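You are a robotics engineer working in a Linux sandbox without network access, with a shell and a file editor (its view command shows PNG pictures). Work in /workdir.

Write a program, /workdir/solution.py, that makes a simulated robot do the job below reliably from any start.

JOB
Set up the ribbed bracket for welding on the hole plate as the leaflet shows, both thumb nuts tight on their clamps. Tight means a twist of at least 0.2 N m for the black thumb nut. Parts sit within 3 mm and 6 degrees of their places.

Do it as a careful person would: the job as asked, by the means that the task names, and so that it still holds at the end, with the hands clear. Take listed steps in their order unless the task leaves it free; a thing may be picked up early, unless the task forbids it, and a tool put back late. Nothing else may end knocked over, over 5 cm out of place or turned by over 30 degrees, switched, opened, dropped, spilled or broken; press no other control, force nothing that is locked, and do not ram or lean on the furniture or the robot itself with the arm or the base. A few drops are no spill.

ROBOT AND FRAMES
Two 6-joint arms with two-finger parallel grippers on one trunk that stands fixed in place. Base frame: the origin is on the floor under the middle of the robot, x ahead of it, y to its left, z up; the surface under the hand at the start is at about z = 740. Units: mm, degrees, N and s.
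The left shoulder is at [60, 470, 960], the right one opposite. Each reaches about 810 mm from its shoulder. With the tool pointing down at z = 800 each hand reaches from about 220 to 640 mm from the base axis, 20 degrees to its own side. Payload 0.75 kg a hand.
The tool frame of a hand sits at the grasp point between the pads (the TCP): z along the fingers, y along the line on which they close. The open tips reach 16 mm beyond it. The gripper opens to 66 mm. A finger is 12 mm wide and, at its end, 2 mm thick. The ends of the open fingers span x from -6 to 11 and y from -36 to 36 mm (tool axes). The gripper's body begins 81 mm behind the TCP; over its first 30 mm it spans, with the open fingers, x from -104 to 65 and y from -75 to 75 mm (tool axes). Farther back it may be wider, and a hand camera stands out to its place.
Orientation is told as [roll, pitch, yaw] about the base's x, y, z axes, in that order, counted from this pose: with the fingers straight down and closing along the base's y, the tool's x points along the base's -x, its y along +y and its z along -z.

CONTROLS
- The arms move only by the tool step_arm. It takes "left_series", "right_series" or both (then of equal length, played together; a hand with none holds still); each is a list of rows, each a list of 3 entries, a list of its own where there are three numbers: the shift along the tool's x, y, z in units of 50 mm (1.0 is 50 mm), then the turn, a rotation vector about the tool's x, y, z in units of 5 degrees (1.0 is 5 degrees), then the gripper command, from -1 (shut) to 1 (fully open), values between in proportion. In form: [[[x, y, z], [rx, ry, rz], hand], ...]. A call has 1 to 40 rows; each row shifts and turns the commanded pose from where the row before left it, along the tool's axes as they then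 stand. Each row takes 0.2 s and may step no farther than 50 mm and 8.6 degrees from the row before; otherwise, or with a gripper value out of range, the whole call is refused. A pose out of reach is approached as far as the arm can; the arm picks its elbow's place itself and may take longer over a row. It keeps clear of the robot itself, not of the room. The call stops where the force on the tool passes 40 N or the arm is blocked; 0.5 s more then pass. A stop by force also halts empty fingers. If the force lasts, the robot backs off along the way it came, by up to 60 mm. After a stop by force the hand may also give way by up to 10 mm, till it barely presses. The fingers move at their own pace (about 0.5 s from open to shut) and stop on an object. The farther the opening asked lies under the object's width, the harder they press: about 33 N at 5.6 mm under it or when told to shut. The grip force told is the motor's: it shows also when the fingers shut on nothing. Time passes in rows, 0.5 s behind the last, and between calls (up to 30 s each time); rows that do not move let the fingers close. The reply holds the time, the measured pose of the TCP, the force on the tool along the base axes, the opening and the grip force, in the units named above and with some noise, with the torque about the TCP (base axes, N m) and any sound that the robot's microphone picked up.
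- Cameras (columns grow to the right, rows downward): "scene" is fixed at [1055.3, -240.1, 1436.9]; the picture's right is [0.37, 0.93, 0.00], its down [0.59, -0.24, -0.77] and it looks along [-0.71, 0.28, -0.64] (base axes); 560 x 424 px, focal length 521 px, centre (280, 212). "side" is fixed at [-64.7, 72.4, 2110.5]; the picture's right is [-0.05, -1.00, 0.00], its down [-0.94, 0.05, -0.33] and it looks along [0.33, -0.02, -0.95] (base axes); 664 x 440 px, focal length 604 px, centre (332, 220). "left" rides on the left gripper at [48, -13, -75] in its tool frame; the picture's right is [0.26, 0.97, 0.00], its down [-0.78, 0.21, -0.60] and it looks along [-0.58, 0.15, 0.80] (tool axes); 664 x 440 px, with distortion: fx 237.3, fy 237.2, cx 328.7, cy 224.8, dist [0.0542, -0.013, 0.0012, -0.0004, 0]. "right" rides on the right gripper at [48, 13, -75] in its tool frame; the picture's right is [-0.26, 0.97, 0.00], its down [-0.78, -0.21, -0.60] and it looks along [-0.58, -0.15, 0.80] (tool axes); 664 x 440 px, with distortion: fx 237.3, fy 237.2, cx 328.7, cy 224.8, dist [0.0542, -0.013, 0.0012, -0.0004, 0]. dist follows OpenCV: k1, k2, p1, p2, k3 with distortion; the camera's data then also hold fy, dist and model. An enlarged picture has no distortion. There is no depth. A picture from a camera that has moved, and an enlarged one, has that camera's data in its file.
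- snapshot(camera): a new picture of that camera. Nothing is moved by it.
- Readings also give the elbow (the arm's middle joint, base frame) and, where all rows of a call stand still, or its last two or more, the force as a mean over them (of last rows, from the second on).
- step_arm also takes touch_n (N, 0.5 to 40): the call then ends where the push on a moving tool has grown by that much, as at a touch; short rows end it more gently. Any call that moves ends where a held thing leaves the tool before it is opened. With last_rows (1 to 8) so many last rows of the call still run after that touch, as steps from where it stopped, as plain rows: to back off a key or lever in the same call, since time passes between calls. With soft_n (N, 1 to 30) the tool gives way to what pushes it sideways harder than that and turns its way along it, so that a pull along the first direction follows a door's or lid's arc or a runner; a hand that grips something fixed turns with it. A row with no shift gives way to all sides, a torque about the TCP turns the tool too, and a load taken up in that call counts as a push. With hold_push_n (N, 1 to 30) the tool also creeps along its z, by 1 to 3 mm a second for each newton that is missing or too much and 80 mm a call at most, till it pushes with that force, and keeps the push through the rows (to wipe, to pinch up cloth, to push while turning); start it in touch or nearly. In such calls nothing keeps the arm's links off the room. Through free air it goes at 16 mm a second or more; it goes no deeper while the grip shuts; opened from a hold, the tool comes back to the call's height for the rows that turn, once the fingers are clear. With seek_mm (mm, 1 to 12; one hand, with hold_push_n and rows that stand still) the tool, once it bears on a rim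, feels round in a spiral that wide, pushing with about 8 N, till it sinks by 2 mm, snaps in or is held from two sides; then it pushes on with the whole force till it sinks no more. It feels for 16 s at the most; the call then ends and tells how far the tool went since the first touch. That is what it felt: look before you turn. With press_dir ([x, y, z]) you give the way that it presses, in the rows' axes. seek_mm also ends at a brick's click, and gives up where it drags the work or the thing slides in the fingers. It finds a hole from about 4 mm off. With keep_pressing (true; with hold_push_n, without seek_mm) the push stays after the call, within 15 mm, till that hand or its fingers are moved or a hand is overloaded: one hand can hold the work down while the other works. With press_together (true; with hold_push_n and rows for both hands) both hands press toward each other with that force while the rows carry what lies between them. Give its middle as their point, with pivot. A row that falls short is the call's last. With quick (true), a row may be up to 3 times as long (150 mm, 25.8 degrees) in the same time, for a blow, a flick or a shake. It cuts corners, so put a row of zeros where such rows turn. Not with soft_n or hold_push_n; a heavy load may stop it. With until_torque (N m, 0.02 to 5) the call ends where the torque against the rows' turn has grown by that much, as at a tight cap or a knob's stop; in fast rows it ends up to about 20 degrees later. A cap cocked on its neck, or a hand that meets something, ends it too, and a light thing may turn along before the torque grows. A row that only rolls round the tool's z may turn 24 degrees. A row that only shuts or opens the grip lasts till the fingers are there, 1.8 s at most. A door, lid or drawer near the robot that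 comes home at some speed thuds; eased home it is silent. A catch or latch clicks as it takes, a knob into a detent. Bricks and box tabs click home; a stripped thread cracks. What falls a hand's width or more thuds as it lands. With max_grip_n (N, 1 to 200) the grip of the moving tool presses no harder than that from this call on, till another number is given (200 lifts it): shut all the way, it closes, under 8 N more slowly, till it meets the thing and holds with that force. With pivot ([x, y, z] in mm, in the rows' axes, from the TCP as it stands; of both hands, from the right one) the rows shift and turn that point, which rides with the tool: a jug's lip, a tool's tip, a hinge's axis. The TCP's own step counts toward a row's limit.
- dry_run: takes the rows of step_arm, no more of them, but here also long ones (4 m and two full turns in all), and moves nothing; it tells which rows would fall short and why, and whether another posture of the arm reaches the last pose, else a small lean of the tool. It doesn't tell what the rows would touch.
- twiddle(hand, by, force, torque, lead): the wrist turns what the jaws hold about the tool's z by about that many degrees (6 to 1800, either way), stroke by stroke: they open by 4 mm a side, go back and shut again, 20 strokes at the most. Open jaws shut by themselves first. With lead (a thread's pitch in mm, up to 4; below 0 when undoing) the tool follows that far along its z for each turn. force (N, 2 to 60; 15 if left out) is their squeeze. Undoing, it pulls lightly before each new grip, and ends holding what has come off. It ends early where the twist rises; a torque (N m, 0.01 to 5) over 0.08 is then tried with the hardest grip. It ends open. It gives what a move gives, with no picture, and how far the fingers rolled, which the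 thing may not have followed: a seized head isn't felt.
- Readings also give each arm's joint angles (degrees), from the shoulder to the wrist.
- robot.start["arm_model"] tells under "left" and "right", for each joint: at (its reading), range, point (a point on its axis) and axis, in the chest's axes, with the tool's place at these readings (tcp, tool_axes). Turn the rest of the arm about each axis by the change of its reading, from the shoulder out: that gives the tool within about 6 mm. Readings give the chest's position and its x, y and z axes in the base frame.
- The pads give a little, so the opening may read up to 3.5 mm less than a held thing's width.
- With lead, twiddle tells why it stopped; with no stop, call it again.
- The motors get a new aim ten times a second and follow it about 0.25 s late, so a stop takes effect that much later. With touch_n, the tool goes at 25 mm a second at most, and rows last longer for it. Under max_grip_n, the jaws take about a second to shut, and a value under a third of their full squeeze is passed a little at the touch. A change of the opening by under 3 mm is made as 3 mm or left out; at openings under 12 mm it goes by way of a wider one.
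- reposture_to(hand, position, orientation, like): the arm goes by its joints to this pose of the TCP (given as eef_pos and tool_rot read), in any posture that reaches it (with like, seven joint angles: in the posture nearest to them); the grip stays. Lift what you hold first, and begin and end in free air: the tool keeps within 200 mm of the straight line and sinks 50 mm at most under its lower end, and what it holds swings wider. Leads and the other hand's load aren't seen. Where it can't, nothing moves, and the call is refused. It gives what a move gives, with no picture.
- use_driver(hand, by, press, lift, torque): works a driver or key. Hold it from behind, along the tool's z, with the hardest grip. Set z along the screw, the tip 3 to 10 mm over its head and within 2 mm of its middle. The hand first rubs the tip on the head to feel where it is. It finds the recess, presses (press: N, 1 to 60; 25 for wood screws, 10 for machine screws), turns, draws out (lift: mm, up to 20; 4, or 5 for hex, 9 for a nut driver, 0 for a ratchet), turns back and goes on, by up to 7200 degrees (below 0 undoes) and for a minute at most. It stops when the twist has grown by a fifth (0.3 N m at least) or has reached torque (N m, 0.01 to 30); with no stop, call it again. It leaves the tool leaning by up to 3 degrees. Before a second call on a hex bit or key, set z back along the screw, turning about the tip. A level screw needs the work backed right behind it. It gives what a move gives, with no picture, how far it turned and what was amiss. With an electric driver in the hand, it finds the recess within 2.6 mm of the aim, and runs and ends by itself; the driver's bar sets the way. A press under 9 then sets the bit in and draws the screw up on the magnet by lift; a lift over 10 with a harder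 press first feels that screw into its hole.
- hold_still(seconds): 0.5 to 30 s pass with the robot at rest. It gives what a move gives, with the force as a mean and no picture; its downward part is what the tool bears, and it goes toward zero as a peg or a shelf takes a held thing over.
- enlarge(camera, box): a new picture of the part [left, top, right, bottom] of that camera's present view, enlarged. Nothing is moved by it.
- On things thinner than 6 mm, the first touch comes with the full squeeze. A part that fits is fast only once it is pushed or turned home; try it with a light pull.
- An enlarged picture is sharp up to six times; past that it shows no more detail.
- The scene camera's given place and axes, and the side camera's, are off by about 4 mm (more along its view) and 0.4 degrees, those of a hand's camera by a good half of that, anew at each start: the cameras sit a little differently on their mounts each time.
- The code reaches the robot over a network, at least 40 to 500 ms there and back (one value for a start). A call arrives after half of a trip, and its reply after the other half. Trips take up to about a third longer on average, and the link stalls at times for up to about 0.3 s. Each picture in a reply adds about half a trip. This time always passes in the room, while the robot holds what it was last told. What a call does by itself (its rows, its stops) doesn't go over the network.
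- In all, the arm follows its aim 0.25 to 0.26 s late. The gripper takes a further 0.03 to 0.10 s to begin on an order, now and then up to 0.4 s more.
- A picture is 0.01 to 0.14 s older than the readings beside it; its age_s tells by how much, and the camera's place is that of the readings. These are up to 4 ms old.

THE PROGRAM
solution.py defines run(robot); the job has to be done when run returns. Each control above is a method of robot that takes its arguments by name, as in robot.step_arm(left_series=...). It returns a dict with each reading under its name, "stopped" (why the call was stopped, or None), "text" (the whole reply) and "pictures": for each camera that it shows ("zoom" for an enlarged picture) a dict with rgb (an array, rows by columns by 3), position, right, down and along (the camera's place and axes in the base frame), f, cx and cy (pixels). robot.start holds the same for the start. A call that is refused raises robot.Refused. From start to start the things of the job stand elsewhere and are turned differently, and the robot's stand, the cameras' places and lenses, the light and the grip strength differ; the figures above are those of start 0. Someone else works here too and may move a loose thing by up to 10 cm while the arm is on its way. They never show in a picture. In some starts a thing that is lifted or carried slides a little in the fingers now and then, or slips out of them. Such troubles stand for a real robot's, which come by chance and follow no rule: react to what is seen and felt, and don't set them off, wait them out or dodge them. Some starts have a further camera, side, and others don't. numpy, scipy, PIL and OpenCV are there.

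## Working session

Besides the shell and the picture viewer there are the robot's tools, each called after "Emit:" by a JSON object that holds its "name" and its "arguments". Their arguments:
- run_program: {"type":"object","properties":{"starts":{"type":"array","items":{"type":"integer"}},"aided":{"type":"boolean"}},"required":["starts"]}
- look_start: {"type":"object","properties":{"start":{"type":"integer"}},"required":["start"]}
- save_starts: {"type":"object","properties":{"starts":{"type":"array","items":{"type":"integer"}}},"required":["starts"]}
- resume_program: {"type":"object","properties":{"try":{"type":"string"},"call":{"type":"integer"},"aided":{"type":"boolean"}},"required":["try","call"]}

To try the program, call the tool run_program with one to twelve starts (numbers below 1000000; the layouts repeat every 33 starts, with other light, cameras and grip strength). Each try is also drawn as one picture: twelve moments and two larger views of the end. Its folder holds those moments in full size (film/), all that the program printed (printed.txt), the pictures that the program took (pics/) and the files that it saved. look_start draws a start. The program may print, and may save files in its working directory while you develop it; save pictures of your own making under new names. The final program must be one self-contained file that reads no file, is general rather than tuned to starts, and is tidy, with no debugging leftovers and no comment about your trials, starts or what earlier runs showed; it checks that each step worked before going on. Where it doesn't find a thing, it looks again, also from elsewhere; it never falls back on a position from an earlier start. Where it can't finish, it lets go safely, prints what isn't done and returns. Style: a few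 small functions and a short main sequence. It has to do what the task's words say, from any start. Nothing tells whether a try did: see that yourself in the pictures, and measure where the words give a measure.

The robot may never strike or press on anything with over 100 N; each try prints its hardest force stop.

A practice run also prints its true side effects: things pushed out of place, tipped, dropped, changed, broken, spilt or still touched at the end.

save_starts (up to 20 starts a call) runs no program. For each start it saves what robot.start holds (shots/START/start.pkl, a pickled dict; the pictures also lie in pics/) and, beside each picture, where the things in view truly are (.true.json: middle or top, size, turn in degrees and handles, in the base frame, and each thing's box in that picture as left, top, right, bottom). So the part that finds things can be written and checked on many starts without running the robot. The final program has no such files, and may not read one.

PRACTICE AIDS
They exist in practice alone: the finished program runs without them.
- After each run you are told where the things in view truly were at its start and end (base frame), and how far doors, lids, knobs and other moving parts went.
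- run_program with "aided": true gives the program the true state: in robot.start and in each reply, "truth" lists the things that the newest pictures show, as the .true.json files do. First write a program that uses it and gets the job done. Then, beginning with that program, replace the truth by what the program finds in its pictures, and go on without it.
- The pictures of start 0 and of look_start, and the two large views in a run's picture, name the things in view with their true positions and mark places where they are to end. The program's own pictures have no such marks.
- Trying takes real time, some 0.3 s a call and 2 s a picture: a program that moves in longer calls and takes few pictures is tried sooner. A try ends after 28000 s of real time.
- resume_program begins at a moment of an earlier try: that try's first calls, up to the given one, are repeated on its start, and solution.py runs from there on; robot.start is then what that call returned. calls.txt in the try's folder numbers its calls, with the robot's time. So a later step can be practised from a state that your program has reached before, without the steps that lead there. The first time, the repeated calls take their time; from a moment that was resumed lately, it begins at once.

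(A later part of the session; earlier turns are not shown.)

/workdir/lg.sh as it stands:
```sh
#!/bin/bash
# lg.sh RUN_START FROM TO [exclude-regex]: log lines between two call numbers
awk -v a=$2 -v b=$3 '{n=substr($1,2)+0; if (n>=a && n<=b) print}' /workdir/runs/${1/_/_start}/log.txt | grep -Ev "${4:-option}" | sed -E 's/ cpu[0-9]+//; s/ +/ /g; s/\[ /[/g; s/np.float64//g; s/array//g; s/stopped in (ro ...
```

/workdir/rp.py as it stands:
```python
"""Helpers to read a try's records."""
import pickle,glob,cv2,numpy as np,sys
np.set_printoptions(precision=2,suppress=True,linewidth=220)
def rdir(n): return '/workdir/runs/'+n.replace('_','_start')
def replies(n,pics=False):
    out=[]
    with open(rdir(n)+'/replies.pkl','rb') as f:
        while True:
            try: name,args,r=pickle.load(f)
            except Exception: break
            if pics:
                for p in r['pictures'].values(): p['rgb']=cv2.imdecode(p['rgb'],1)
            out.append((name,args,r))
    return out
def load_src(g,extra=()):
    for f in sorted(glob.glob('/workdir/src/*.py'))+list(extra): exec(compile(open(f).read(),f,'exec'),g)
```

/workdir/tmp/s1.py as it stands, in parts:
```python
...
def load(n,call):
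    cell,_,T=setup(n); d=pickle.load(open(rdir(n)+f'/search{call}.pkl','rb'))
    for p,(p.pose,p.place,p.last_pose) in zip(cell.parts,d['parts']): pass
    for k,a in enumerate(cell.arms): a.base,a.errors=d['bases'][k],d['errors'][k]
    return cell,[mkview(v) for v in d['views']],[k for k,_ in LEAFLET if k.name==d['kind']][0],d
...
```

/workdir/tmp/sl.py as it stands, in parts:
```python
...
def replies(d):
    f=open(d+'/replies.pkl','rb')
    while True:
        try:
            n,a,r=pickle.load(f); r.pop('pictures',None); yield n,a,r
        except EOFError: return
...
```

```bash
cd /workdir; W=200 ./lg.sh 033_76 480 600 'option|settle|register'
```

```text
[481 t956] confirm thumb nut #181 score 0.70 n170 [0.16 0.1 -0.31 0.83 0.11 0. ]
[481 t956] confirmed thumb nut [0.28 0.52] <[0, -125, 29] y64.0 t0> <[0, 125, 29] y-141.0 t0>
[481 t956] stroke 0.37 1205 [0.11 0.35 0.24]
[482 t959] CHECKPOINT web call 482
[482 t959] plan web 1.52 ('left', 'fit', ([0., 0., 35.]), 4, 25, 25)
[486 t967] close web #182 score 0.62 n801 [0.12 -0.32 0.88 -0.03 -0.89 -0.04]
[490 t973] gripped left 3.60 4 [-0.98 0.16 -0.41 0.01 0.01 0.09]
[492 t975] held web #183 score 0.69 n457 [-0.09 0.33 0.75 -0.12 -0.05 0.07]
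[492 t975] held web #184 score 0.68 n446 [-0.08 0.35 0.84 -0.08 -0.05 0.06]
[492 t975] leg web 1.02 fit
[494 t980] held web #186 score 0.62 n442 [-0.23 0.31 0.51 -0.12 -0.06 0.11]
[494 t980] held web #187 score 0.62 n447 [-0.22 0.32 0.57 -0.03 -0.06 0.11]
[498 t984] held web #189 score 0.58 n440 [-0.19 0.25 0.33 -0.04 0.01 0.12]
[498 t984] held web #190 score 0.59 n441 [-0.15 0.29 0.58 0.09 -0. 0.08]
[498 t984] held web #191 score 0.59 n438 [-0.19 0.25 0.37 -0.03 -0. 0.11]
[504 t992] sink web 0.00 0.60 0.76 0 [-0.31 0.62 0.02 0.12 0.03 0.06]
[505 t992] held web #193 score 0.58 n417 [-0.21 0.27 0.37 -0.03 -0.18 0.14]
[505 t992] held web #194 score 0.59 n424 [-0.21 0.32 0.5 0.02 -0.18 0.14]
[505 t992] held web #195 score 0.59 n415 [-0.19 0.36 0.56 0.02 -0.19 0.15]
[505 t992] inserted web 0.87 1.03 0.00
[510 t998] confirm web #197 score 0.57 n752 [-0.16 0.62 0.23 -0.16 -0.14 -0.04]
[510 t998] confirmed web [0.76 0.4 ] <[0, 1, 34] y-90.0 t0>
[510 t998] CHECKPOINT rib call 510
[510 t998] plan rib 4.62 ('left', 'fit', ([13., 0., 39.]), 4, 30, 30)
[515 t1010] close rib #198 score 0.75 n284 [0.17 -0.07 -0.62 -0.1 0.2 0.09]
[518 t1016] gripped left 3.20 4 [-0.01 0.01 -0.18 0.03 0.01 -0.35]
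[520 t1018] held rib #199 score 0.75 n214 [0.23 -0.09 0.11 0.18 -0.07 -0.46]
[520 t1018] held rib #200 score 0.76 n222 [0.41 -0.11 -0.17 0.23 -0.02 -0.51]
[520 t1018] leg rib 3.11 fit
[522 t1022] held rib #202 score 0.74 n199 [-0.09 0.04 0.34 -0.21 -0.88 -0.45]
[522 t1022] held rib #203 score 0.75 n200 [-0.38 0.1 0.58 -0.24 -1.29 -0.46]
[526 t1027] held rib #205 score 0.74 n195 [-0.04 -0.05 0.27 -0.23 -0.86 -0.47]
[526 t1027] held rib #206 score 0.75 n194 [-0.26 0.02 0.55 -0.26 -1.08 -0.49]
[527 t1029] sink rib 0.00 48.42 44.76 0 [-0.7 0.82 0.1 -0.08 0.28 -0.11]
[528 t1030] sink rib 0.00 36.76 38.14 0 [-0.06 -0.14 0.03 -0.43 0.09 -0.07]
[529 t1032] sink rib 0.00 30.14 33.24 0 [0.64 -0.15 0.03 -0.26 0.08 -0.06]
[530 t1033] sink rib 0.00 30.74 24.82 2.50 [-2.68 0.44 0.17 0.2 0.46 -0.08]
[531 t1035] sink rib 0.00 16.82 23.90 0.00 [3.11 0.46 -0.27 -0.29 -0.74 -0.28]
[532 t1036] sink rib 0.00 21.40 23.92 2.50 [2.88 0.32 -0.2 -0.19 -0.53 0.05]
[533 t1038] sink rib 0.00 21.42 23.96 5.00 [2.17 0.6 -0.12 -0.09 -0.34 0.09]
[534 t1038] held rib #208 score 0.66 n181 [-0.44 0.13 0.77 -0.5 -1.21 -0.57]
[534 t1038] held rib #209 score 0.71 n179 [-1.82 0.41 3.21 -0.7 -1.46 -0.46]
[534 t1038] inserted rib 1.37 27.79 0.00
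[536 t1040] held rib #211 score 0.76 n177 [-0.23 0.11 0.57 0.11 -0.05 -0.01]
[536 t1040] held rib #212 score 0.78 n182 [-1.23 0.38 3.12 0.08 0.87 0.01]
[538 t1041] held rib #214 score 0.73 n179 [-0.24 0.06 0.47 0.14 -0.2 0.01]
[538 t1041] held rib #215 score 0.76 n175 [-1.05 0.29 2.88 0.22 1.12 0.03]
[539 t1043] sink rib 0.00 24.85 28.63 0 [0.9 0.34 -0.13 -0.13 -0.39 0.23]
[540 t1045] sink rib 0.00 26.13 28.43 2.50 [1.3 0.34 -0.13 -0.22 -0.39 0.18]
[541 t1046] sink rib 0.00 25.93 27.97 5.00 [1.29 0.2 -0.06 -0.04 -0.19 0.26]
[542 t1046] held rib #217 score 0.74 n181 [-0.36 0.02 0.64 0.17 -0.27 0.13]
[542 t1046] held rib #218 score 0.75 n177 [-1.01 0.16 2.09 0.12 -0.02 0.18]
[542 t1046] inserted rib 1.72 28.37 0.00
[544 t1048] held rib #220 score 0.73 n176 [-0.28 0.08 0.57 0.23 -0.17 0.1 ]
[544 t1048] held rib #221 score 0.75 n178 [-0.97 0.26 2.27 0.21 0.3 0.11]
[545 t1048] held rib #223 score 0.72 n181 [-0.29 0.07 0.57 0.22 -0.28 0.09]
[545 t1048] held rib #224 score 0.75 n179 [-1.17 0.31 2.93 0.25 0.7 0.09]
[546 t1050] sink rib 0.00 24.20 27.90 0 [1.86 0.68 -0.07 0.28 -0.2 0.05]
[548 t1053] sink rib 0.00 25.40 27.13 2.50 [2.87 1.11 -0.1 0.02 -0.29 0.12]
[550 t1055] sink rib 0.00 24.63 25.85 5.00 [0.34 0.54 0.14 -0.04 0.42 0.25]
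[552 t1058] sink rib 0.00 23.35 19.86 2.50 [0.34 1.77 0.13 0.3 0.39 -0.12]
[553 t1059] sink rib 0.00 11.86 11.56 0.00 [1.29 -0.22 0.03 0.11 0.09 -0.38]
[554 t1061] sink rib 0.00 3.56 7.33 0 [1.75 -1. -0.3 -0.09 -0.91 -0.21]
[555 t1062] sink rib 0.00 4.83 7.26 2.50 [2.14 -0.31 -0.2 -0.34 -0.6 -0.16]
[556 t1063] sink rib 0.00 4.76 7.20 5.00 [2.23 -0.03 -0.13 -0.33 -0.4 -0.07]
[557 t1065] sink rib 0.00 4.70 4.43 7.50 [-1.38 -0.96 -0.03 -0.05 -0.11 -0.13]
[558 t1066] sink rib 0.00 1.93 4.00 5.00 [-1.39 -1.49 -0. -0.05 -0. -0.14]
[559 t1068] sink rib 0.00 1.50 4.08 7.50 [-1.36 -0.92 -0.06 -0.41 -0.2 -0.29]
[560 t1068] held rib #226 score 0.59 n167 [0.51 -0.22 1.01 0.97 -3.17 -0.03]
[560 t1068] held rib #227 score 0.64 n162 [-0.54 -0.14 0.97 0.77 -7.46 0.42]
[560 t1068] inserted rib 4.78 10.73 0.00
[560 t1068] CAUGHT the left arm cannot reach there
[565 t1073] confirm rib #229 score 0.59 n259 [0.25 -1.96 2.86 0.11 -0.04 -0.91]
[565 t1073] confirmed rib [2.45 2.88] <[58, 356, 5] y0.0 t0> <[58, 312, 5] y0.0 t0> <[58, 268, 5] y0.0 t0> <[2, -50, 37] y0.0 t7>
[565 t1073] MISHAP the rib does not sit in its place <[58, 356, 5] y0.0 t0> <[58, 312, 5] y0.0 t0> <[58, 268, 5] y0.0 t0> <[2, -50, 37] y0.0 t7>
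[567 t1076] plan rib 2.78 ('right', 'fit', ([13., 0., 39.]), 4, 20, 20)
[573 t1094] close rib #230 score 0.65 n261 [-0.87 0.91 -0.57 1.04 1.88 1.58]
[576 t1099] gripped right 3.20 4 [0.22 -0.34 0.7 -0.42 -0.02 0.21]
[577 t1099] held rib #232 score 0.69 n184 [0.21 -0.01 -0.36 -1.05 -3.84 0.92]
[577 t1099] held rib #233 score 0.77 n192 [-0.29 0.12 -2.03 -0.82 -10.13 0.11]
[582 t1105] held rib #235 score 0.73 n167 [0.13 -0.11 -0.26 0.36 0.71 -0.02]
[582 t1105] held rib #236 score 0.75 n174 [0.65 0.27 -3.33 0.11 0.95 0.1 ]
[583 t1107] sink rib 0.00 0.21 3.32 0 [0.83 0.65 0.01 0.17 0.02 0.15]
[585 t1109] sink rib 0.00 0.82 3.87 2.50 [0.43 -0.36 0.07 -0.13 0.22 0.19]
[587 t1112] sink rib 0.00 1.37 3.46 5.00 [0.63 0.05 0.07 -0.03 0.22 0.21]
[588 t1112] held rib #238 score 0.71 n161 [-0. -0.22 0.07 0.26 -0.14 0.31]
[588 t1112] held rib #239 score 0.74 n164 [-0.32 -0.29 1.83 0.41 -0.33 0.06]
[588 t1112] inserted rib 0.92 4.52 0.00
[590 t1113] held rib #241 score 0.71 n162 [0.26 -0.01 -0.94 0.36 0.9 -0.03]
[590 t1113] held rib #242 score 0.76 n170 [0.79 0.4 -4.48 0.11 0.73 0.06]
[595 t1119] held rib #244 score 0.75 n180 [0.07 -0.05 -0.3 0.11 -0.04 0.12]
[595 t1119] held rib #245 score 0.74 n178 [-0.4 0.09 -1.11 0.1 -0.96 -0.06]
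[596 t1122] sink rib 0.00 0.05 -0.26 0 [-0.51 0.3 0. 0.02 0.01 0.29]
```

View /workdir/runs/033_start76/film.png

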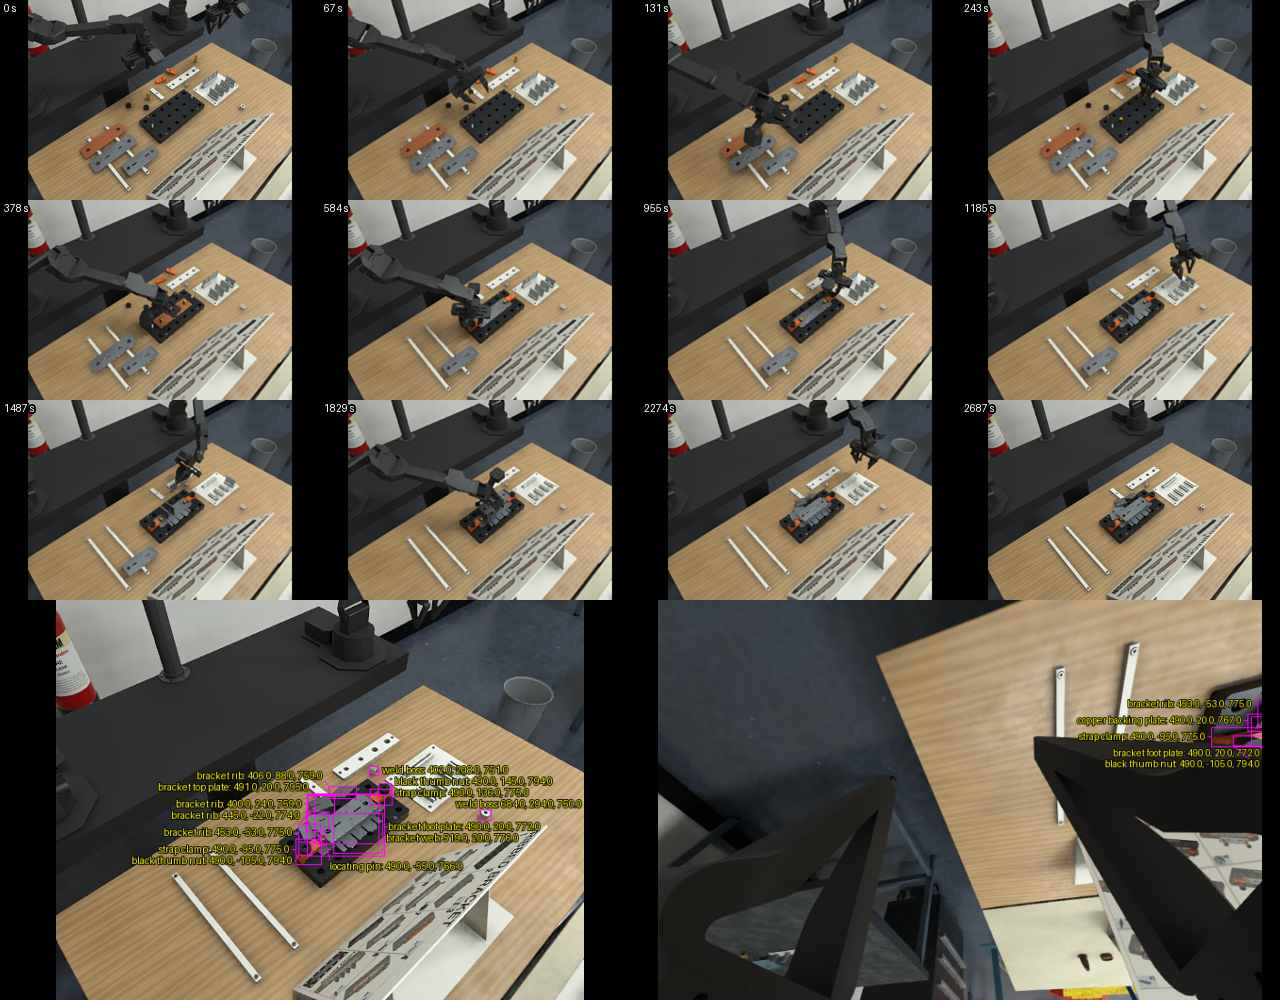

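```bash
cd /workdir; cat > tmp/t1.py <<'E'
import sys, pickle, numpy as np
run, a, b = sys.argv[1], int(sys.argv[2]), int(sys.argv[3]); keys = sys.argv[4].split(',')
f = open(f"/workdir/runs/{run.replace('_','_start')}/replies.pkl","rb"); n=-1; origin=None; last=None
while True:
    try: name,args,r = pickle.load(f)
    except EOFError: break
    n+=1
    tr=r.get("truth")
    if origin is None and tr:
        for t in tr:
            if "web" in t["name"]: origin=np.r_[np.add(t["centre"][:2],(20,-290)),765]
    if a<=n<=b and tr:
        s=" ".join(f"{t['name'].split()[-1]}{np.subtract(t['centre'],origin).round(1).tolist()}y{t.get('yaw')}t{t.get('tilt')}" for t in tr if any(k in t['name'] for k in keys) and abs(t['centre'][1]-origin[1])<200)
        if s!=last: print(n,name,s)
        last=s
E
python3 tmp/t1.py 033_76 505 860 web,rib | cut -c1-220
```

```text
505 enlarge web[0.0, 0.0, 35.0]y-90.0t0
506 step_arm web[0.0, 0.0, 34.0]y-90.0t0
507 step_arm web[0.0, 1.0, 34.0]y-90.0t0
521 step_arm web[0.0, 1.0, 34.0]y-90.0t0 rib[0.0, -51.0, 98.0]y0.0t0
523 step_arm web[-1.0, 1.0, 34.0]y-90.0t2 rib[-1.0, -45.0, 80.0]y0.0t2
524 step_arm web[0.0, 1.0, 34.0]y-90.0t0 rib[0.0, -47.0, 92.0]y0.0t1
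525 step_arm web[0.0, 1.0, 34.0]y-90.0t0 rib[0.0, -48.0, 91.0]y0.0t1
527 step_arm web[0.0, 1.0, 34.0]y-90.0t1 rib[-1.0, -47.0, 79.0]y0.0t1
528 step_arm web[0.0, 1.0, 34.0]y-90.0t0 rib[0.0, -48.0, 72.0]y0.0t1
529 step_arm web[0.0, 0.0, 34.0]y-90.0t0 rib[0.0, -48.0, 67.0]y0.0t1
530 step_arm web[0.0, 1.0, 34.0]y-90.0t0 rib[-3.0, -47.0, 59.0]y0.0t1
531 step_arm web[7.0, 0.0, 34.0]y-90.0t14 rib[3.0, -48.0, 58.0]y0.0t0
532 step_arm web[6.0, 0.0, 34.0]y-90.0t13 rib[3.0, -47.0, 58.0]y0.0t0
533 step_arm web[5.0, 0.0, 34.0]y-90.0t11 rib[2.0, -47.0, 58.0]y0.0t0
535 step_arm web[7.0, 0.0, 34.0]y-90.0t15 rib[1.0, -48.0, 63.0]y0.0t1
537 step_arm web[7.0, 0.0, 34.0]y-90.0t15 rib[2.0, -48.0, 63.0]y0.0t1
539 step_arm web[9.0, 0.0, 33.0]y-90.0t18 rib[3.0, -48.0, 59.0]y0.0t1
540 step_arm web[9.0, 0.0, 33.0]y-90.0t19 rib[3.0, -48.0, 59.0]y0.0t1
543 step_arm web[9.0, 0.0, 34.0]y-90.0t18 rib[2.0, -48.0, 62.0]y0.0t2
545 enlarge web[9.0, 0.0, 34.0]y-90.0t18 rib[2.0, -48.0, 63.0]y0.0t2
546 step_arm web[11.0, 0.0, 33.0]y-90.0t22 rib[4.0, -48.0, 58.0]y0.0t1
547 step_arm web[10.0, 0.0, 33.0]y-90.0t22 rib[5.0, -48.0, 67.0]y1.0t1
548 step_arm web[13.0, 0.0, 32.0]y-90.0t29 rib[5.0, -48.0, 58.0]y0.0t1
549 step_arm web[17.0, 0.0, 30.0]y-90.0t37 rib[3.0, -48.0, 56.0]y0.0t1
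550 step_arm web[17.0, 0.0, 30.0]y-90.0t38 rib[2.0, -48.0, 56.0]y0.0t1
551 step_arm web[17.0, 0.0, 30.0]y-90.0t38 rib[3.0, -48.0, 56.0]y0.0t1
552 step_arm web[28.0, 0.0, 11.0]y-90.0t90 rib[2.0, -47.0, 50.0]y0.0t1
553 step_arm web[28.0, 0.0, 11.0]y-90.0t90 rib[4.0, -49.0, 42.0]y0.0t1
554 step_arm web[29.0, 0.0, 11.0]y-90.0t90 rib[4.0, -49.0, 38.0]y0.0t2
555 step_arm web[29.0, 0.0, 11.0]y-90.0t90 rib[5.0, -49.0, 38.0]y0.0t1
556 step_arm web[29.0, 0.0, 11.0]y-90.0t90 rib[5.0, -49.0, 38.0]y0.0t0
557 step_arm web[29.0, 0.0, 11.0]y-90.0t90 rib[2.0, -50.0, 37.0]y0.0t7
561 step_arm web[29.0, 0.0, 11.0]y-90.0t90 rib[2.0, -50.0, 37.0]y0.0t8
562 step_arm web[29.0, 0.0, 11.0]y-90.0t90 rib[2.0, -50.0, 37.0]y0.0t7
576 step_arm web[29.0, 0.0, 11.0]y-90.0t90 rib[3.0, -50.0, 37.0]y1.0t8
578 step_arm web[29.0, 0.0, 11.0]y-90.0t90 rib[0.0, -49.0, 41.0]y0.0t1
581 step_arm web[29.0, 0.0, 11.0]y-90.0t90 rib[0.0, -49.0, 42.0]y0.0t1
582 enlarge web[29.0, 0.0, 11.0]y-90.0t90 rib[0.0, -48.0, 42.0]y0.0t1
583 step_arm web[29.0, 0.0, 11.0]y-90.0t90 rib[1.0, -48.0, 38.0]y0.0t0
584 step_arm web[29.0, 0.0, 11.0]y-90.0t90 rib[0.0, -49.0, 40.0]y0.0t0
585 step_arm web[29.0, 0.0, 11.0]y-90.0t90 rib[0.0, -48.0, 38.0]y0.0t0
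586 step_arm web[29.0, 0.0, 11.0]y-90.0t90 rib[0.0, -49.0, 39.0]y0.0t0
587 step_arm web[29.0, 0.0, 11.0]y-90.0t90 rib[0.0, -48.0, 38.0]y0.0t0
589 step_arm web[29.0, 0.0, 11.0]y-90.0t90 rib[1.0, -47.0, 40.0]y0.0t0
591 step_arm web[29.0, 0.0, 11.0]y-90.0t90 rib[1.0, -46.0, 62.0]y0.0t1
592 step_arm web[29.0, 0.0, 11.0]y-90.0t90 rib[-2.0, -49.0, 42.0]y0.0t0
593 step_arm web[29.0, 0.0, 11.0]y-90.0t90 rib[-1.0, -49.0, 48.0]y0.0t0
594 step_arm web[29.0, 0.0, 11.0]y-90.0t90 rib[-1.0, -49.0, 47.0]y0.0t0
596 step_arm web[29.0, 0.0, 11.0]y-90.0t90 rib[-1.0, -48.0, 38.0]y0.0t0
597 step_arm web[29.0, 0.0, 11.0]y-90.0t90 rib[-2.0, -49.0, 39.0]y0.0t0
598 step_arm web[29.0, 0.0, 11.0]y-90.0t90 rib[-7.0, -49.0, 37.0]y0.0t7
613 step_arm web[29.0, 0.0, 11.0]y-90.0t90 rib[-1.0, -15.0, 101.0]y0.0t1 rib[-7.0, -49.0, 37.0]y0.0t7
615 step_arm web[29.0, 0.0, 11.0]y-90.0t90 rib[-1.0, -16.0, 92.0]y0.0t1 rib[-7.0, -49.0, 37.0]y0.0t7
616 enlarge web[29.0, 0.0, 11.0]y-90.0t90 rib[0.0, -16.0, 92.0]y0.0t1 rib[-7.0, -49.0, 37.0]y0.0t7
617 step_arm web[29.0, 0.0, 11.0]y-90.0t90 rib[-1.0, -16.0, 84.0]y0.0t0 rib[-7.0, -49.0, 37.0]y0.0t7
618 step_arm web[29.0, 0.0, 11.0]y-90.0t90 rib[-1.0, -16.0, 75.0]y0.0t1 rib[-7.0, -49.0, 37.0]y0.0t7
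619 step_arm web[29.0, 0.0, 11.0]y-90.0t90 rib[-1.0, -15.0, 65.0]y0.0t1 rib[-7.0, -49.0, 37.0]y0.0t7
620 step_arm web[29.0, 0.0, 11.0]y-90.0t90 rib[-1.0, -15.0, 56.0]y0.0t1 rib[-7.0, -49.0, 37.0]y0.0t7
621 step_arm web[29.0, 0.0, 11.0]y-90.0t90 rib[-1.0, -15.0, 47.0]y1.0t1 rib[-7.0, -49.0, 37.0]y0.0t7
622 step_arm web[29.0, 0.0, 11.0]y-90.0t90 rib[-2.0, -14.0, 38.0]y1.0t1 rib[-7.0, -49.0, 37.0]y0.0t7
623 step_arm web[29.0, 0.0, 11.0]y-90.0t90 rib[-1.0, -15.0, 38.0]y1.0t1 rib[-7.0, -49.0, 37.0]y0.0t7
624 step_arm web[29.0, 0.0, 11.0]y-90.0t90 rib[-7.0, -14.0, 37.0]y0.0t7 rib[-7.0, -49.0, 37.0]y0.0t7
639 step_arm web[29.0, 0.0, 11.0]y-90.0t90 rib[0.0, 16.0, 97.0]y0.0t1 rib[-7.0, -14.0, 37.0]y0.0t7 rib[-7.0, -49.0, 37.0]y0.0t7
641 step_arm web[29.0, 0.0, 11.0]y-90.0t90 rib[0.0, 16.0, 91.0]y-1.0t1 rib[-7.0, -14.0, 37.0]y0.0t7 rib[-7.0, -49.0, 37.0]y0.0t7
643 step_arm web[29.0, 0.0, 11.0]y-90.0t90 rib[0.0, 15.0, 83.0]y0.0t0 rib[-7.0, -14.0, 37.0]y0.0t7 rib[-7.0, -49.0, 37.0]y0.0t7
644 step_arm web[29.0, 0.0, 11.0]y-90.0t90 rib[0.0, 16.0, 74.0]y0.0t0 rib[-7.0, -14.0, 37.0]y0.0t7 rib[-7.0, -49.0, 37.0]y0.0t7
645 step_arm web[29.0, 0.0, 11.0]y-90.0t90 rib[-1.0, 16.0, 64.0]y-1.0t0 rib[-7.0, -14.0, 37.0]y0.0t7 rib[-7.0, -49.0, 37.0]y0.0t7
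646 step_arm web[29.0, 0.0, 11.0]y-90.0t90 rib[-1.0, 16.0, 54.0]y-1.0t0 rib[-7.0, -14.0, 37.0]y0.0t7 rib[-7.0, -49.0, 37.0]y0.0t7
647 step_arm web[29.0, 0.0, 11.0]y-90.0t90 rib[0.0, 15.0, 47.0]y-1.0t1 rib[-7.0, -14.0, 37.0]y0.0t7 rib[-7.0, -49.0, 37.0]y0.0t7
648 step_arm web[29.0, 0.0, 11.0]y-90.0t90 rib[-1.0, 17.0, 38.0]y-1.0t1 rib[-7.0, -14.0, 37.0]y0.0t7 rib[-7.0, -49.0, 37.0]y0.0t7
649 step_arm web[29.0, 0.0, 11.0]y-90.0t90 rib[2.0, 14.0, 38.0]y-1.0t1 rib[-7.0, -14.0, 37.0]y0.0t7 rib[-7.0, -49.0, 37.0]y0.0t7
650 step_arm web[29.0, 0.0, 11.0]y-90.0t90 rib[2.0, 14.0, 38.0]y-1.0t2 rib[-7.0, -14.0, 37.0]y0.0t7 rib[-7.0, -49.0, 37.0]y0.0t7
653 step_arm web[29.0, 0.0, 11.0]y-90.0t90 rib[0.0, 17.0, 40.0]y0.0t1 rib[-7.0, -14.0, 37.0]y0.0t7 rib[-7.0, -49.0, 37.0]y0.0t7
654 enlarge web[29.0, 0.0, 11.0]y-90.0t90 rib[0.0, 17.0, 41.0]y0.0t1 rib[-7.0, -14.0, 37.0]y0.0t7 rib[-7.0, -49.0, 37.0]y0.0t7
655 step_arm web[29.0, 0.0, 11.0]y-90.0t90 rib[-2.0, 16.0, 43.0]y0.0t1 rib[-7.0, -14.0, 37.0]y0.0t7 rib[-7.0, -49.0, 37.0]y0.0t7
657 step_arm web[29.0, 0.0, 11.0]y-90.0t90 rib[0.0, 15.0, 38.0]y0.0t1 rib[-7.0, -14.0, 37.0]y0.0t7 rib[-7.0, -49.0, 37.0]y0.0t7
658 step_arm web[29.0, 0.0, 11.0]y-90.0t90 rib[0.0, 15.0, 38.0]y0.0t0 rib[-7.0, -14.0, 37.0]y0.0t7 rib[-7.0, -49.0, 37.0]y0.0t7
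660 step_arm web[29.0, 0.0, 11.0]y-90.0t90 rib[0.0, 15.0, 38.0]y0.0t1 rib[-7.0, -14.0, 37.0]y0.0t7 rib[-7.0, -49.0, 37.0]y0.0t7
661 step_arm web[29.0, 0.0, 11.0]y-90.0t90 rib[-5.0, 15.0, 37.0]y0.0t7 rib[-7.0, -14.0, 37.0]y0.0t7 rib[-7.0, -49.0, 37.0]y0.0t7
711 step_arm web[29.0, 0.0, 11.0]y-90.0t90 rib[-4.0, 15.0, 37.0]y1.0t7 rib[-7.0, -14.0, 37.0]y0.0t7 rib[-7.0, -49.0, 37.0]y0.0t7
713 step_arm web[29.0, 0.0, 11.0]y-90.0t90 rib[0.0, 15.0, 37.0]y-1.0t7 rib[-7.0, -14.0, 37.0]y0.0t7 rib[-7.0, -49.0, 37.0]y0.0t7
715 step_arm web[29.0, 0.0, 11.0]y-90.0t90 rib[-1.0, 15.0, 37.0]y-1.0t7 rib[-7.0, -14.0, 37.0]y0.0t7 rib[-7.0, -49.0, 37.0]y0.0t7
735 step_arm web[29.0, 0.0, 11.0]y-90.0t90 rib[0.0, 15.0, 37.0]y0.0t7 rib[-7.0, -14.0, 37.0]y0.0t7 rib[-7.0, -49.0, 37.0]y0.0t7
750 step_arm web[29.0, 0.0, 11.0]y-90.0t90 rib[0.0, 15.0, 38.0]y0.0t8 rib[-7.0, -14.0, 37.0]y0.0t7 rib[-7.0, -49.0, 37.0]y0.0t7
751 step_arm web[29.0, 0.0, 11.0]y-90.0t90 rib[1.0, 15.0, 73.0]y0.0t8 rib[-7.0, -14.0, 37.0]y0.0t7 rib[-7.0, -49.0, 37.0]y0.0t7
753 step_arm web[29.0, 0.0, 11.0]y-90.0t90 rib[-94.0, 95.0, 30.0]y104.0t88 rib[-7.0, -14.0, 37.0]y0.0t7 rib[-7.0, -49.0, 37.0]y0.0t7
754 step_arm web[29.0, 0.0, 11.0]y-90.0t90 rib[-92.0, 94.0, 2.0]y-173.0t90 rib[-7.0, -14.0, 37.0]y0.0t7 rib[-7.0, -49.0, 37.0]y0.0t7
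755 step_arm web[29.0, 0.0, 11.0]y-90.0t90 rib[-92.0, 94.0, 2.0]y-172.0t90 rib[-7.0, -14.0, 37.0]y0.0t7 rib[-7.0, -49.0, 37.0]y0.0t7
756 step_arm web[29.0, 0.0, 11.0]y-90.0t90 rib[-93.0, 94.0, 2.0]y1.0t90 rib[-7.0, -14.0, 37.0]y0.0t7 rib[-7.0, -49.0, 37.0]y0.0t7
757 step_arm web[29.0, 0.0, 11.0]y-90.0t90 rib[-92.0, 94.0, 2.0]y-3.0t90 rib[-7.0, -14.0, 37.0]y0.0t7 rib[-7.0, -49.0, 37.0]y0.0t7
763 step_arm web[29.0, 0.0, 11.0]y-90.0t90 rib[-94.0, 94.0, 2.0]y180.0t90 rib[-7.0, -14.0, 37.0]y0.0t7 rib[-7.0, -49.0, 37.0]y0.0t7
764 step_arm web[29.0, 0.0, 11.0]y-90.0t90 rib[-95.0, 94.0, 37.0]y179.0t90 rib[-7.0, -14.0, 37.0]y0.0t7 rib[-7.0, -49.0, 37.0]y0.0t7
765 enlarge web[29.0, 0.0, 11.0]y-90.0t90 rib[-95.0, 94.0, 37.0]y178.0t90 rib[-7.0, -14.0, 37.0]y0.0t7 rib[-7.0, -49.0, 37.0]y0.0t7
766 step_arm web[29.0, 0.0, 11.0]y-90.0t90 rib[1.0, 16.0, 98.0]y0.0t179 rib[-7.0, -14.0, 37.0]y0.0t7 rib[-7.0, -49.0, 37.0]y0.0t7
768 step_arm web[29.0, 0.0, 11.0]y-90.0t90 rib[1.0, 16.0, 88.0]y0.0t179 rib[-7.0, -14.0, 37.0]y0.0t7 rib[-7.0, -49.0, 37.0]y0.0t7
769 step_arm web[29.0, 0.0, 11.0]y-90.0t90 rib[2.0, 15.0, 86.0]y0.0t179 rib[-7.0, -14.0, 37.0]y0.0t7 rib[-7.0, -49.0, 37.0]y0.0t7
771 step_arm web[29.0, 0.0, 11.0]y-90.0t90 rib[2.0, 16.0, 78.0]y0.0t178 rib[-7.0, -14.0, 37.0]y0.0t7 rib[-7.0, -49.0, 37.0]y0.0t7
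772 step_arm web[29.0, 0.0, 11.0]y-90.0t90 rib[1.0, 15.0, 69.0]y0.0t178 rib[-7.0, -14.0, 37.0]y0.0t7 rib[-7.0, -49.0, 37.0]y0.0t7
773 step_arm web[29.0, 0.0, 11.0]y-90.0t90 rib[2.0, 16.0, 61.0]y0.0t178 rib[-7.0, -14.0, 37.0]y0.0t7 rib[-7.0, -49.0, 37.0]y0.0t7
774 step_arm web[29.0, 0.0, 11.0]y-90.0t90 rib[2.0, 16.0, 54.0]y0.0t178 rib[-7.0, -14.0, 37.0]y0.0t7 rib[-7.0, -49.0, 37.0]y0.0t7
775 step_arm web[29.0, 0.0, 11.0]y-90.0t90 rib[2.0, 15.0, 47.0]y0.0t178 rib[-7.0, -14.0, 37.0]y0.0t7 rib[-7.0, -49.0, 37.0]y0.0t7
776 step_arm web[29.0, 0.0, 11.0]y-90.0t90 rib[2.0, 16.0, 41.0]y0.0t178 rib[-7.0, -14.0, 37.0]y0.0t7 rib[-7.0, -49.0, 37.0]y0.0t7
777 step_arm web[29.0, 0.0, 11.0]y-90.0t90 rib[2.0, 16.0, 39.0]y0.0t178 rib[-7.0, -14.0, 37.0]y0.0t7 rib[-7.0, -49.0, 37.0]y0.0t7
778 step_arm web[29.0, 0.0, 11.0]y-90.0t90 rib[3.0, 17.0, 38.0]y0.0t179 rib[-7.0, -14.0, 37.0]y0.0t7 rib[-7.0, -49.0, 37.0]y0.0t7
779 step_arm web[29.0, 0.0, 11.0]y-90.0t90 rib[2.0, 16.0, 38.0]y-1.0t179 rib[-7.0, -14.0, 37.0]y0.0t7 rib[-7.0, -49.0, 37.0]y0.0t7
780 step_arm web[29.0, 0.0, 11.0]y-90.0t90 rib[2.0, 16.0, 38.0]y-1.0t180 rib[-7.0, -14.0, 37.0]y0.0t7 rib[-7.0, -49.0, 37.0]y0.0t7
781 step_arm web[29.0, 0.0, 11.0]y-90.0t90 rib[2.0, 17.0, 38.0]y-1.0t180 rib[-7.0, -14.0, 37.0]y0.0t7 rib[-7.0, -49.0, 37.0]y0.0t7
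783 step_arm web[29.0, 0.0, 11.0]y-90.0t90 rib[4.0, 17.0, 48.0]y-1.0t179 rib[-7.0, -14.0, 37.0]y0.0t7 rib[-7.0, -49.0, 37.0]y0.0t7
784 step_arm web[29.0, 0.0, 11.0]y-90.0t90 rib[2.0, 16.0, 42.0]y-1.0t178 rib[-7.0, -14.0, 37.0]y0.0t7 rib[-7.0, -49.0, 37.0]y0.0t7
785 enlarge web[29.0, 0.0, 11.0]y-90.0t90 rib[2.0, 16.0, 42.0]y0.0t179 rib[-7.0, -14.0, 37.0]y0.0t7 rib[-7.0, -49.0, 37.0]y0.0t7
787 step_arm web[29.0, 0.0, 11.0]y-90.0t90 rib[2.0, 16.0, 42.0]y-1.0t179 rib[-7.0, -14.0, 37.0]y0.0t7 rib[-7.0, -49.0, 37.0]y0.0t7
790 step_arm web[29.0, 0.0, 11.0]y-90.0t90 rib[3.0, 16.0, 38.0]y0.0t180 rib[-7.0, -14.0, 37.0]y0.0t7 rib[-7.0, -49.0, 37.0]y0.0t7
794 step_arm web[29.0, 0.0, 11.0]y-90.0t90 rib[2.0, 17.0, 45.0]y0.0t179 rib[-7.0, -14.0, 37.0]y0.0t7 rib[-7.0, -49.0, 37.0]y0.0t7
796 step_arm web[29.0, 0.0, 11.0]y-90.0t90 rib[2.0, 17.0, 46.0]y0.0t179 rib[-7.0, -14.0, 37.0]y0.0t7 rib[-7.0, -49.0, 37.0]y0.0t7
797 step_arm web[29.0, 0.0, 11.0]y-90.0t90 rib[2.0, 17.0, 44.0]y0.0t179 rib[-7.0, -14.0, 37.0]y0.0t7 rib[-7.0, -49.0, 37.0]y0.0t7
798 step_arm web[29.0, 0.0, 11.0]y-90.0t90 rib[2.0, 16.0, 45.0]y-1.0t179 rib[-7.0, -14.0, 37.0]y0.0t7 rib[-7.0, -49.0, 37.0]y0.0t7
799 step_arm web[29.0, 0.0, 11.0]y-90.0t90 rib[2.0, 16.0, 45.0]y0.0t179 rib[-7.0, -14.0, 37.0]y0.0t7 rib[-7.0, -49.0, 37.0]y0.0t7
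800 step_arm web[29.0, 0.0, 11.0]y-90.0t90 rib[3.0, 16.0, 46.0]y-1.0t179 rib[-7.0, -14.0, 37.0]y0.0t7 rib[-7.0, -49.0, 37.0]y0.0t7
801 step_arm web[29.0, 0.0, 11.0]y-90.0t90 rib[2.0, 17.0, 45.0]y-1.0t178 rib[-7.0, -14.0, 37.0]y0.0t7 rib[-7.0, -49.0, 37.0]y0.0t7
803 step_arm web[29.0, 0.0, 11.0]y-90.0t90 rib[3.0, 17.0, 48.0]y-1.0t179 rib[-7.0, -14.0, 37.0]y0.0t7 rib[-7.0, -49.0, 37.0]y0.0t7
804 step_arm web[29.0, 0.0, 11.0]y-90.0t90 rib[2.0, 16.0, 44.0]y-1.0t179 rib[-7.0, -14.0, 37.0]y0.0t7 rib[-7.0, -49.0, 37.0]y0.0t7
805 step_arm web[29.0, 0.0, 11.0]y-90.0t90 rib[3.0, 17.0, 48.0]y-1.0t179 rib[-7.0, -14.0, 37.0]y0.0t7 rib[-7.0, -49.0, 37.0]y0.0t7
806 step_arm web[29.0, 0.0, 11.0]y-90.0t90 rib[2.0, 17.0, 46.0]y0.0t179 rib[-7.0, -14.0, 37.0]y0.0t7 rib[-7.0, -49.0, 37.0]y0.0t7
807 step_arm web[29.0, 0.0, 11.0]y-90.0t90 rib[2.0, 16.0, 44.0]y0.0t179 rib[-7.0, -14.0, 37.0]y0.0t7 rib[-7.0, -49.0, 37.0]y0.0t7
808 step_arm web[29.0, 0.0, 11.0]y-90.0t90 rib[2.0, 17.0, 38.0]y0.0t179 rib[-7.0, -14.0, 37.0]y0.0t7 rib[-7.0, -49.0, 37.0]y0.0t7
809 step_arm web[29.0, 0.0, 11.0]y-90.0t90 rib[2.0, 18.0, 38.0]y0.0t179 rib[-7.0, -14.0, 37.0]y0.0t7 rib[-7.0, -49.0, 37.0]y0.0t7
810 step_arm web[29.0, 0.0, 11.0]y-90.0t90 rib[3.0, 18.0, 38.0]y0.0t179 rib[-7.0, -14.0, 37.0]y0.0t7 rib[-7.0, -49.0, 37.0]y0.0t7
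811 step_arm web[29.0, 0.0, 11.0]y-90.0t90 rib[2.0, 17.0, 38.0]y-1.0t180 rib[-7.0, -14.0, 37.0]y0.0t7 rib[-7.0, -49.0, 37.0]y0.0t7
812 step_arm web[29.0, 0.0, 11.0]y-90.0t90 rib[2.0, 17.0, 38.0]y-1.0t180 rib[-7.0, -14.0, 37.0]y1.0t7 rib[-7.0, -49.0, 37.0]y0.0t7
815 step_arm web[29.0, 0.0, 11.0]y-90.0t90 rib[2.0, 17.0, 38.0]y0.0t179 rib[-7.0, -14.0, 37.0]y1.0t7 rib[-7.0, -49.0, 37.0]y0.0t7
817 step_arm web[29.0, 0.0, 11.0]y-90.0t90 rib[3.0, 17.0, 46.0]y0.0t179 rib[-7.0, -14.0, 37.0]y1.0t7 rib[-7.0, -49.0, 37.0]y0.0t7
818 step_arm web[29.0, 0.0, 11.0]y-90.0t90 rib[2.0, 15.0, 44.0]y-1.0t179 rib[-7.0, -14.0, 37.0]y1.0t7 rib[-7.0, -49.0, 37.0]y0.0t7
820 step_arm web[29.0, 0.0, 11.0]y-90.0t90 rib[1.0, 15.0, 43.0]y-1.0t179 rib[-7.0, -14.0, 37.0]y1.0t7 rib[-7.0, -49.0, 37.0]y0.0t7
821 step_arm web[29.0, 0.0, 11.0]y-90.0t90 rib[2.0, 15.0, 43.0]y-1.0t179 rib[-7.0, -14.0, 37.0]y1.0t7 rib[-7.0, -49.0, 37.0]y0.0t7
822 step_arm web[29.0, 0.0, 11.0]y-90.0t90 rib[2.0, 15.0, 44.0]y-1.0t179 rib[-7.0, -14.0, 37.0]y1.0t7 rib[-7.0, -49.0, 37.0]y0.0t7
823 step_arm web[29.0, 0.0, 11.0]y-90.0t90 rib[2.0, 16.0, 44.0]y-1.0t179 rib[-7.0, -14.0, 37.0]y1.0t7 rib[-7.0, -49.0, 37.0]y0.0t7
824 enlarge web[29.0, 0.0, 11.0]y-90.0t90 rib[2.0, 15.0, 44.0]y-1.0t179 rib[-7.0, -14.0, 37.0]y1.0t7 rib[-7.0, -49.0, 37.0]y0.0t7
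825 step_arm web[29.0, 0.0, 11.0]y-90.0t90 rib[1.0, 16.0, 43.0]y-1.0t179 rib[-7.0, -14.0, 37.0]y1.0t7 rib[-7.0, -49.0, 37.0]y0.0t7
827 step_arm web[29.0, 0.0, 11.0]y-90.0t90 rib[2.0, 16.0, 43.0]y-1.0t179 rib[-7.0, -14.0, 37.0]y1.0t7 rib[-7.0, -49.0, 37.0]y0.0t7
828 step_arm web[29.0, 0.0, 11.0]y-90.0t90 rib[1.0, 15.0, 38.0]y-1.0t179 rib[-7.0, -14.0, 37.0]y1.0t7 rib[-7.0, -49.0, 37.0]y0.0t7
829 step_arm web[29.0, 0.0, 11.0]y-90.0t90 rib[1.0, 16.0, 38.0]y-1.0t180 rib[-7.0, -14.0, 37.0]y1.0t7 rib[-7.0, -49.0, 37.0]y0.0t7
831 step_arm web[29.0, 0.0, 11.0]y-90.0t90 rib[1.0, 16.0, 38.0]y-1.0t179 rib[-7.0, -14.0, 37.0]y1.0t7 rib[-7.0, -49.0, 37.0]y0.0t7
833 step_arm web[29.0, 0.0, 11.0]y-90.0t90 rib[-1.0, 16.0, 43.0]y-1.0t179 rib[-7.0, -14.0, 37.0]y1.0t7 rib[-7.0, -49.0, 37.0]y0.0t7
834 enlarge web[29.0, 0.0, 11.0]y-90.0t90 rib[0.0, 15.0, 43.0]y-1.0t179 rib[-7.0, -14.0, 37.0]y1.0t7 rib[-7.0, -49.0, 37.0]y0.0t7
835 step_arm web[29.0, 0.0, 11.0]y-90.0t90 rib[0.0, 15.0, 44.0]y-1.0t179 rib[-7.0, -14.0, 37.0]y1.0t7 rib[-7.0, -49.0, 37.0]y0.0t7
836 enlarge web[29.0, 0.0, 11.0]y-90.0t90 rib[0.0, 16.0, 44.0]y-1.0t179 rib[-7.0, -14.0, 37.0]y1.0t7 rib[-7.0, -49.0, 37.0]y0.0t7
837 step_arm web[29.0, 0.0, 11.0]y-90.0t90 rib[1.0, 17.0, 38.0]y-1.0t179 rib[-7.0, -14.0, 37.0]y1.0t7 rib[-7.0, -49.0, 37.0]y0.0t7
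838 step_arm web[29.0, 0.0, 11.0]y-90.0t90 rib[1.0, 17.0, 38.0]y-1.0t180 rib[-7.0, -14.0, 37.0]y1.0t7 rib[-7.0, -49.0, 37.0]y0.0t7
840 step_arm web[29.0, 0.0, 11.0]y-90.0t90 rib[1.0, 17.0, 38.0]y-1.0t179 rib[-7.0, -14.0, 37.0]y1.0t7 rib[-7.0, -49.0, 37.0]y0.0t7
841 step_arm web[29.0, 0.0, 11.0]y-90.0t90 rib[-2.0, 18.0, 37.0]y-1.0t172 rib[-7.0, -14.0, 37.0]y1.0t7 rib[-7.0, -49.0, 37.0]y0.0t7
842 step_arm web[29.0, 0.0, 11.0]y-90.0t90 rib[-1.0, 19.0, 37.0]y-1.0t172 rib[-7.0, -14.0, 37.0]y1.0t7 rib[-7.0, -49.0, 37.0]y0.0t7
843 step_arm web[29.0, 0.0, 11.0]y-90.0t90 rib[-1.0, 18.0, 37.0]y-1.0t172 rib[-7.0, -14.0, 37.0]y1.0t7 rib[-7.0, -49.0, 37.0]y0.0t7
859 step_arm web[29.0, 0.0, 11.0]y-90.0t90 rib[-2.0, 19.0, 37.0]y-1.0t172 rib[-7.0, -14.0, 37.0]y1.0t7 rib[-7.0, -49.0, 37.0]y0.0t7
860 step_arm web[29.0, 0.0, 11.0]y-90.0t90 rib[-2.0, 19.0, 72.0]y-1.0t172 rib[-7.0, -14.0, 37.0]y1.0t7 rib[-7.0, -49.0, 37.0]y0.0t7
```

```bash
cd /workdir; W=200 ./lg.sh 033_76 597 670 'option|settle|register'; cat tmp/c1.py
```

```text
[601 t1126] confirm rib #247 score 0.58 n252 [0.19 -1.07 1.35 -0.2 -0.04 0.55]
[601 t1126] confirmed rib [1.44 1.38] <[58, 356, 5] y0.0 t0> <[58, 312, 5] y0.0 t0> <[58, 268, 5] y0.0 t0> <[-7, -49, 37] y0.0 t7>
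[601 t1126] CHECKPOINT rib call 601
[601 t1126] plan rib 2.81 ('left', 'fit', ([13., 0., 39.]), 4, 25, 25)
[607 t1144] close rib #248 score 0.71 n274 [-0.3 -0.21 -2.72 0.28 0.09 -0.02]
[610 t1149] gripped left 3.20 4 [-0.24 0.5 0.42 0.3 0.02 0.06]
[612 t1152] held rib #249 score 0.76 n218 [0.65 -0.18 1.4 0.17 0.74 -0.17]
[612 t1152] held rib #250 score 0.77 n225 [0.56 -0.13 1.74 0.17 0.76 -0.19]
[612 t1152] leg rib 1.33 fit
[614 t1156] held rib #252 score 0.72 n205 [0.81 -0.12 0.87 -0.1 0.42 -0.23]
[614 t1156] held rib #253 score 0.73 n205 [0.83 -0.07 1.04 -0.11 0.59 -0.3 ]
[616 t1159] held rib #255 score 0.74 n203 [1.05 -0.19 0.37 -0.11 0.4 -0.26]
[616 t1159] held rib #256 score 0.75 n204 [1.12 -0.15 0.65 -0.07 0.86 -0.32]
[617 t1161] sink rib 0.00 47.33 47.64 0 [-0.19 0.28 -0.05 -0.33 -0.12 -0.1 ]
[618 t1162] sink rib 0.00 39.64 38.21 0 [0.42 -0.34 -0.01 -0.05 -0.03 0.06]
[619 t1164] sink rib 0.00 30.21 28.40 0 [0.14 0.77 0.02 -0.03 0.06 0.2 ]
[620 t1166] sink rib 0.00 20.40 18.74 0 [-0.03 0.99 -0.02 -0.03 -0.05 0.34]
[621 t1167] sink rib 0.00 10.74 9.87 0 [-0.1 0.8 -0.02 -0.11 -0.06 0.33]
[622 t1169] sink rib 0.00 1.87 1.07 0 [-0.4 1.57 0.08 0.35 0.22 0.26]
[627 t1175] confirm rib #258 score 0.56 n252 [-0.15 1.41 0.9 -0. -0.04 -0.1 ]
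[627 t1175] confirmed rib [1.47 0.92] <[58, 356, 5] y0.0 t0> <[58, 312, 5] y0.0 t0> <[-7, -14, 37] y0.0 t7> <[-7, -49, 37] y0.0 t7>
[627 t1175] CHECKPOINT rib call 627
[627 t1175] plan rib 2.16 ('left', 'fit', ([-13., 0., 39.]), 4, 25, 25)
[632 t1185] close rib #259 score 0.61 n501 [0.59 0.13 -3.44 -0.19 0.4 -0.7 ]
[636 t1191] gripped left 3.20 4 [-0.74 0.66 -1.51 0.23 0.11 0.04]
[638 t1194] held rib #260 score 0.73 n200 [-0.41 0.3 0.23 -0.24 -0.54 -0.07]
[638 t1194] held rib #261 score 0.74 n200 [-1.07 0.16 0.78 -0.14 -1.04 -0.11]
[638 t1194] leg rib 0.78 fit
[640 t1199] held rib #263 score 0.65 n195 [-0.22 0.33 0.15 0.04 -0.67 0.35]
[640 t1199] held rib #264 score 0.65 n198 [-1.16 0.13 1.73 -0.02 -0.59 0.55]
[642 t1201] held rib #266 score 0.67 n196 [-0.09 0.43 -0.01 -0.01 -0.64 0.45]
[642 t1201] held rib #267 score 0.68 n192 [-0.85 0.25 0.87 0.08 -0.9 0.6 ]
[643 t1203] sink rib 0.00 48.85 49.07 0 [0.1 -0.12 -0.05 -0.01 -0.19 0.21]
[644 t1204] sink rib 0.00 41.07 40.16 0 [0.23 0.39 -0.03 0.09 -0.11 0.09]
[645 t1206] sink rib 0.00 32.16 29.78 0 [-0.13 0.51 -0.03 0.1 -0.13 0.03]
[646 t1208] sink rib 0.00 21.78 20.39 0 [-0.69 0.62 -0.01 0.11 -0.04 -0.13]
[647 t1210] sink rib 0.00 12.39 12.65 0 [0.48 -0.45 -0.06 -0.16 -0.24 -0.13]
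[648 t1211] sink rib 0.00 4.65 3.82 0 [-0.52 0.95 -0.02 0.21 -0.07 -0.13]
[649 t1213] sink rib 0.00 -2.50 3.78 0 [2.26 -1.79 -0.2 -0.36 -0.75 -0.17]
[650 t1214] sink rib 0.00 1.28 3.27 2.50 [1.96 -0.99 -0.18 -0.27 -0.66 -0.42]
[651 t1215] sink rib 0.00 0.77 3.15 5.00 [1.86 -1.1 -0.15 -0.36 -0.55 -0.37]
[652 t1215] held rib #269 score 0.70 n157 [0.24 0.28 -0.21 -0.08 -0.91 -0.03]
[652 t1215] held rib #270 score 0.72 n160 [0.31 0.25 -2.28 0.24 -2.57 -0.31]
[652 t1215] inserted rib 3.65 3.43 0.00
[654 t1217] held rib #272 score 0.69 n156 [0.21 0.36 -0.21 -0.06 -1.14 0.1 ]
[654 t1217] held rib #273 score 0.73 n163 [0.31 0.42 -2.44 0.21 -2.89 -0.05]
[656 t1219] held rib #275 score 0.78 n178 [0.24 0.13 -0.21 -0.09 0.1 -0.08]
[656 t1219] held rib #276 score 0.76 n168 [0.42 0.13 -1.43 0.08 -0.55 -0.21]
[657 t1221] sink rib 0.00 -1.50 1.72 0 [1.55 -0.22 -0.13 -0.23 -0.46 0.13]
[658 t1222] sink rib 0.00 -0.78 1.32 2.50 [1.45 -0.42 -0.13 -0.23 -0.46 0.04]
[659 t1224] sink rib 0.00 -1.18 1.04 5.00 [1.75 -1.01 -0.16 -0.06 -0.57 -0.09]
[664 t1229] confirm rib #278 score 0.42 n390 [-1.23 0.12 -2.59 0.28 -0.28 0.26]
[664 t1229] confirmed rib [1.36 2.73] <[58, 356, 5] y0.0 t0> <[-5, 15, 37] y0.0 t7> <[-7, -14, 37] y0.0 t7> <[-7, -49, 37] y0.0 t7>
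[664 t1229] MISHAP the rib does not sit in its place <[58, 356, 5] y0.0 t0> <[-5, 15, 37] y0.0 t7> <[-7, -14, 37] y0.0 t7> <[-7, -49, 37] y0.0 t7>
[666 t1232] plan rib 1.93 ('left', 'fit', ([13., 0., 39.]), 4, 20, 20)
[668 t1238] close rib #279 score 0.38 n213 [3.96 1.07 -1.63 -3.52 -0.39 0.42]
[668 t1238] close rib #280 score 0.41 n237 [12.26 0.87 -5.44 -3.72 2.96 0.45]
[668 t1238] MISHAP the rib is not where it was seen <[58, 356, 5] y0.0 t0> <[-5, 15, 37] y0.0 t7> <[-7, -14, 37] y0.0 t7> <[-7, -49, 37] y0.0 t7>
import sys; sys.path.insert(0,'/workdir')
from rp import *
G=globals(); exec(open('/workdir/solution.py').read().split('# ================================================================ development')[0])
n,a,b=sys.argv[1],int(sys.argv[2]),int(sys.argv[3]); arm=sys.argv[4]; side=1 if arm=='left' else -1
R=replies(n)
for i in range(1,len(R)):
    if "left_eef_pos" not in R[i][2]: R[i]=(R[i][0],R[i][1],R[i-1][2])
pass; sh=shift(60,470*side,960)
def pose(r): return frame(Rotation.from_euler('xyz',r[arm+'_tool_rot'],degrees=True).as_matrix(),r[arm+'_eef_pos'])@DOWN
for i in range(a,b+1):
    name,args,r=R[i]; q=joints_for(inv(sh)@pose(r))
    rows=args.get(arm+'_series')
    extra=''
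    if rows:
        P=pose(R[i-1][2]); q0=joints_for(inv(sh)@P); ds=[]
        for s,t,g in rows:
            P=P@frame(rot(np.array(t)*5),np.array(s)*50); ds.append(joints_for(inv(sh)@P)-q0)
        extra=f'{len(rows)} rows\n'+'\n'.join('       '+str(d.round(2)) for d in ds[:8])
    print(i,name,'q',q.round(2),'F',r[arm+'_contact_force'],'T',r[arm+'_torque'],(r.get('stopped') or '')[:17],extra)
```

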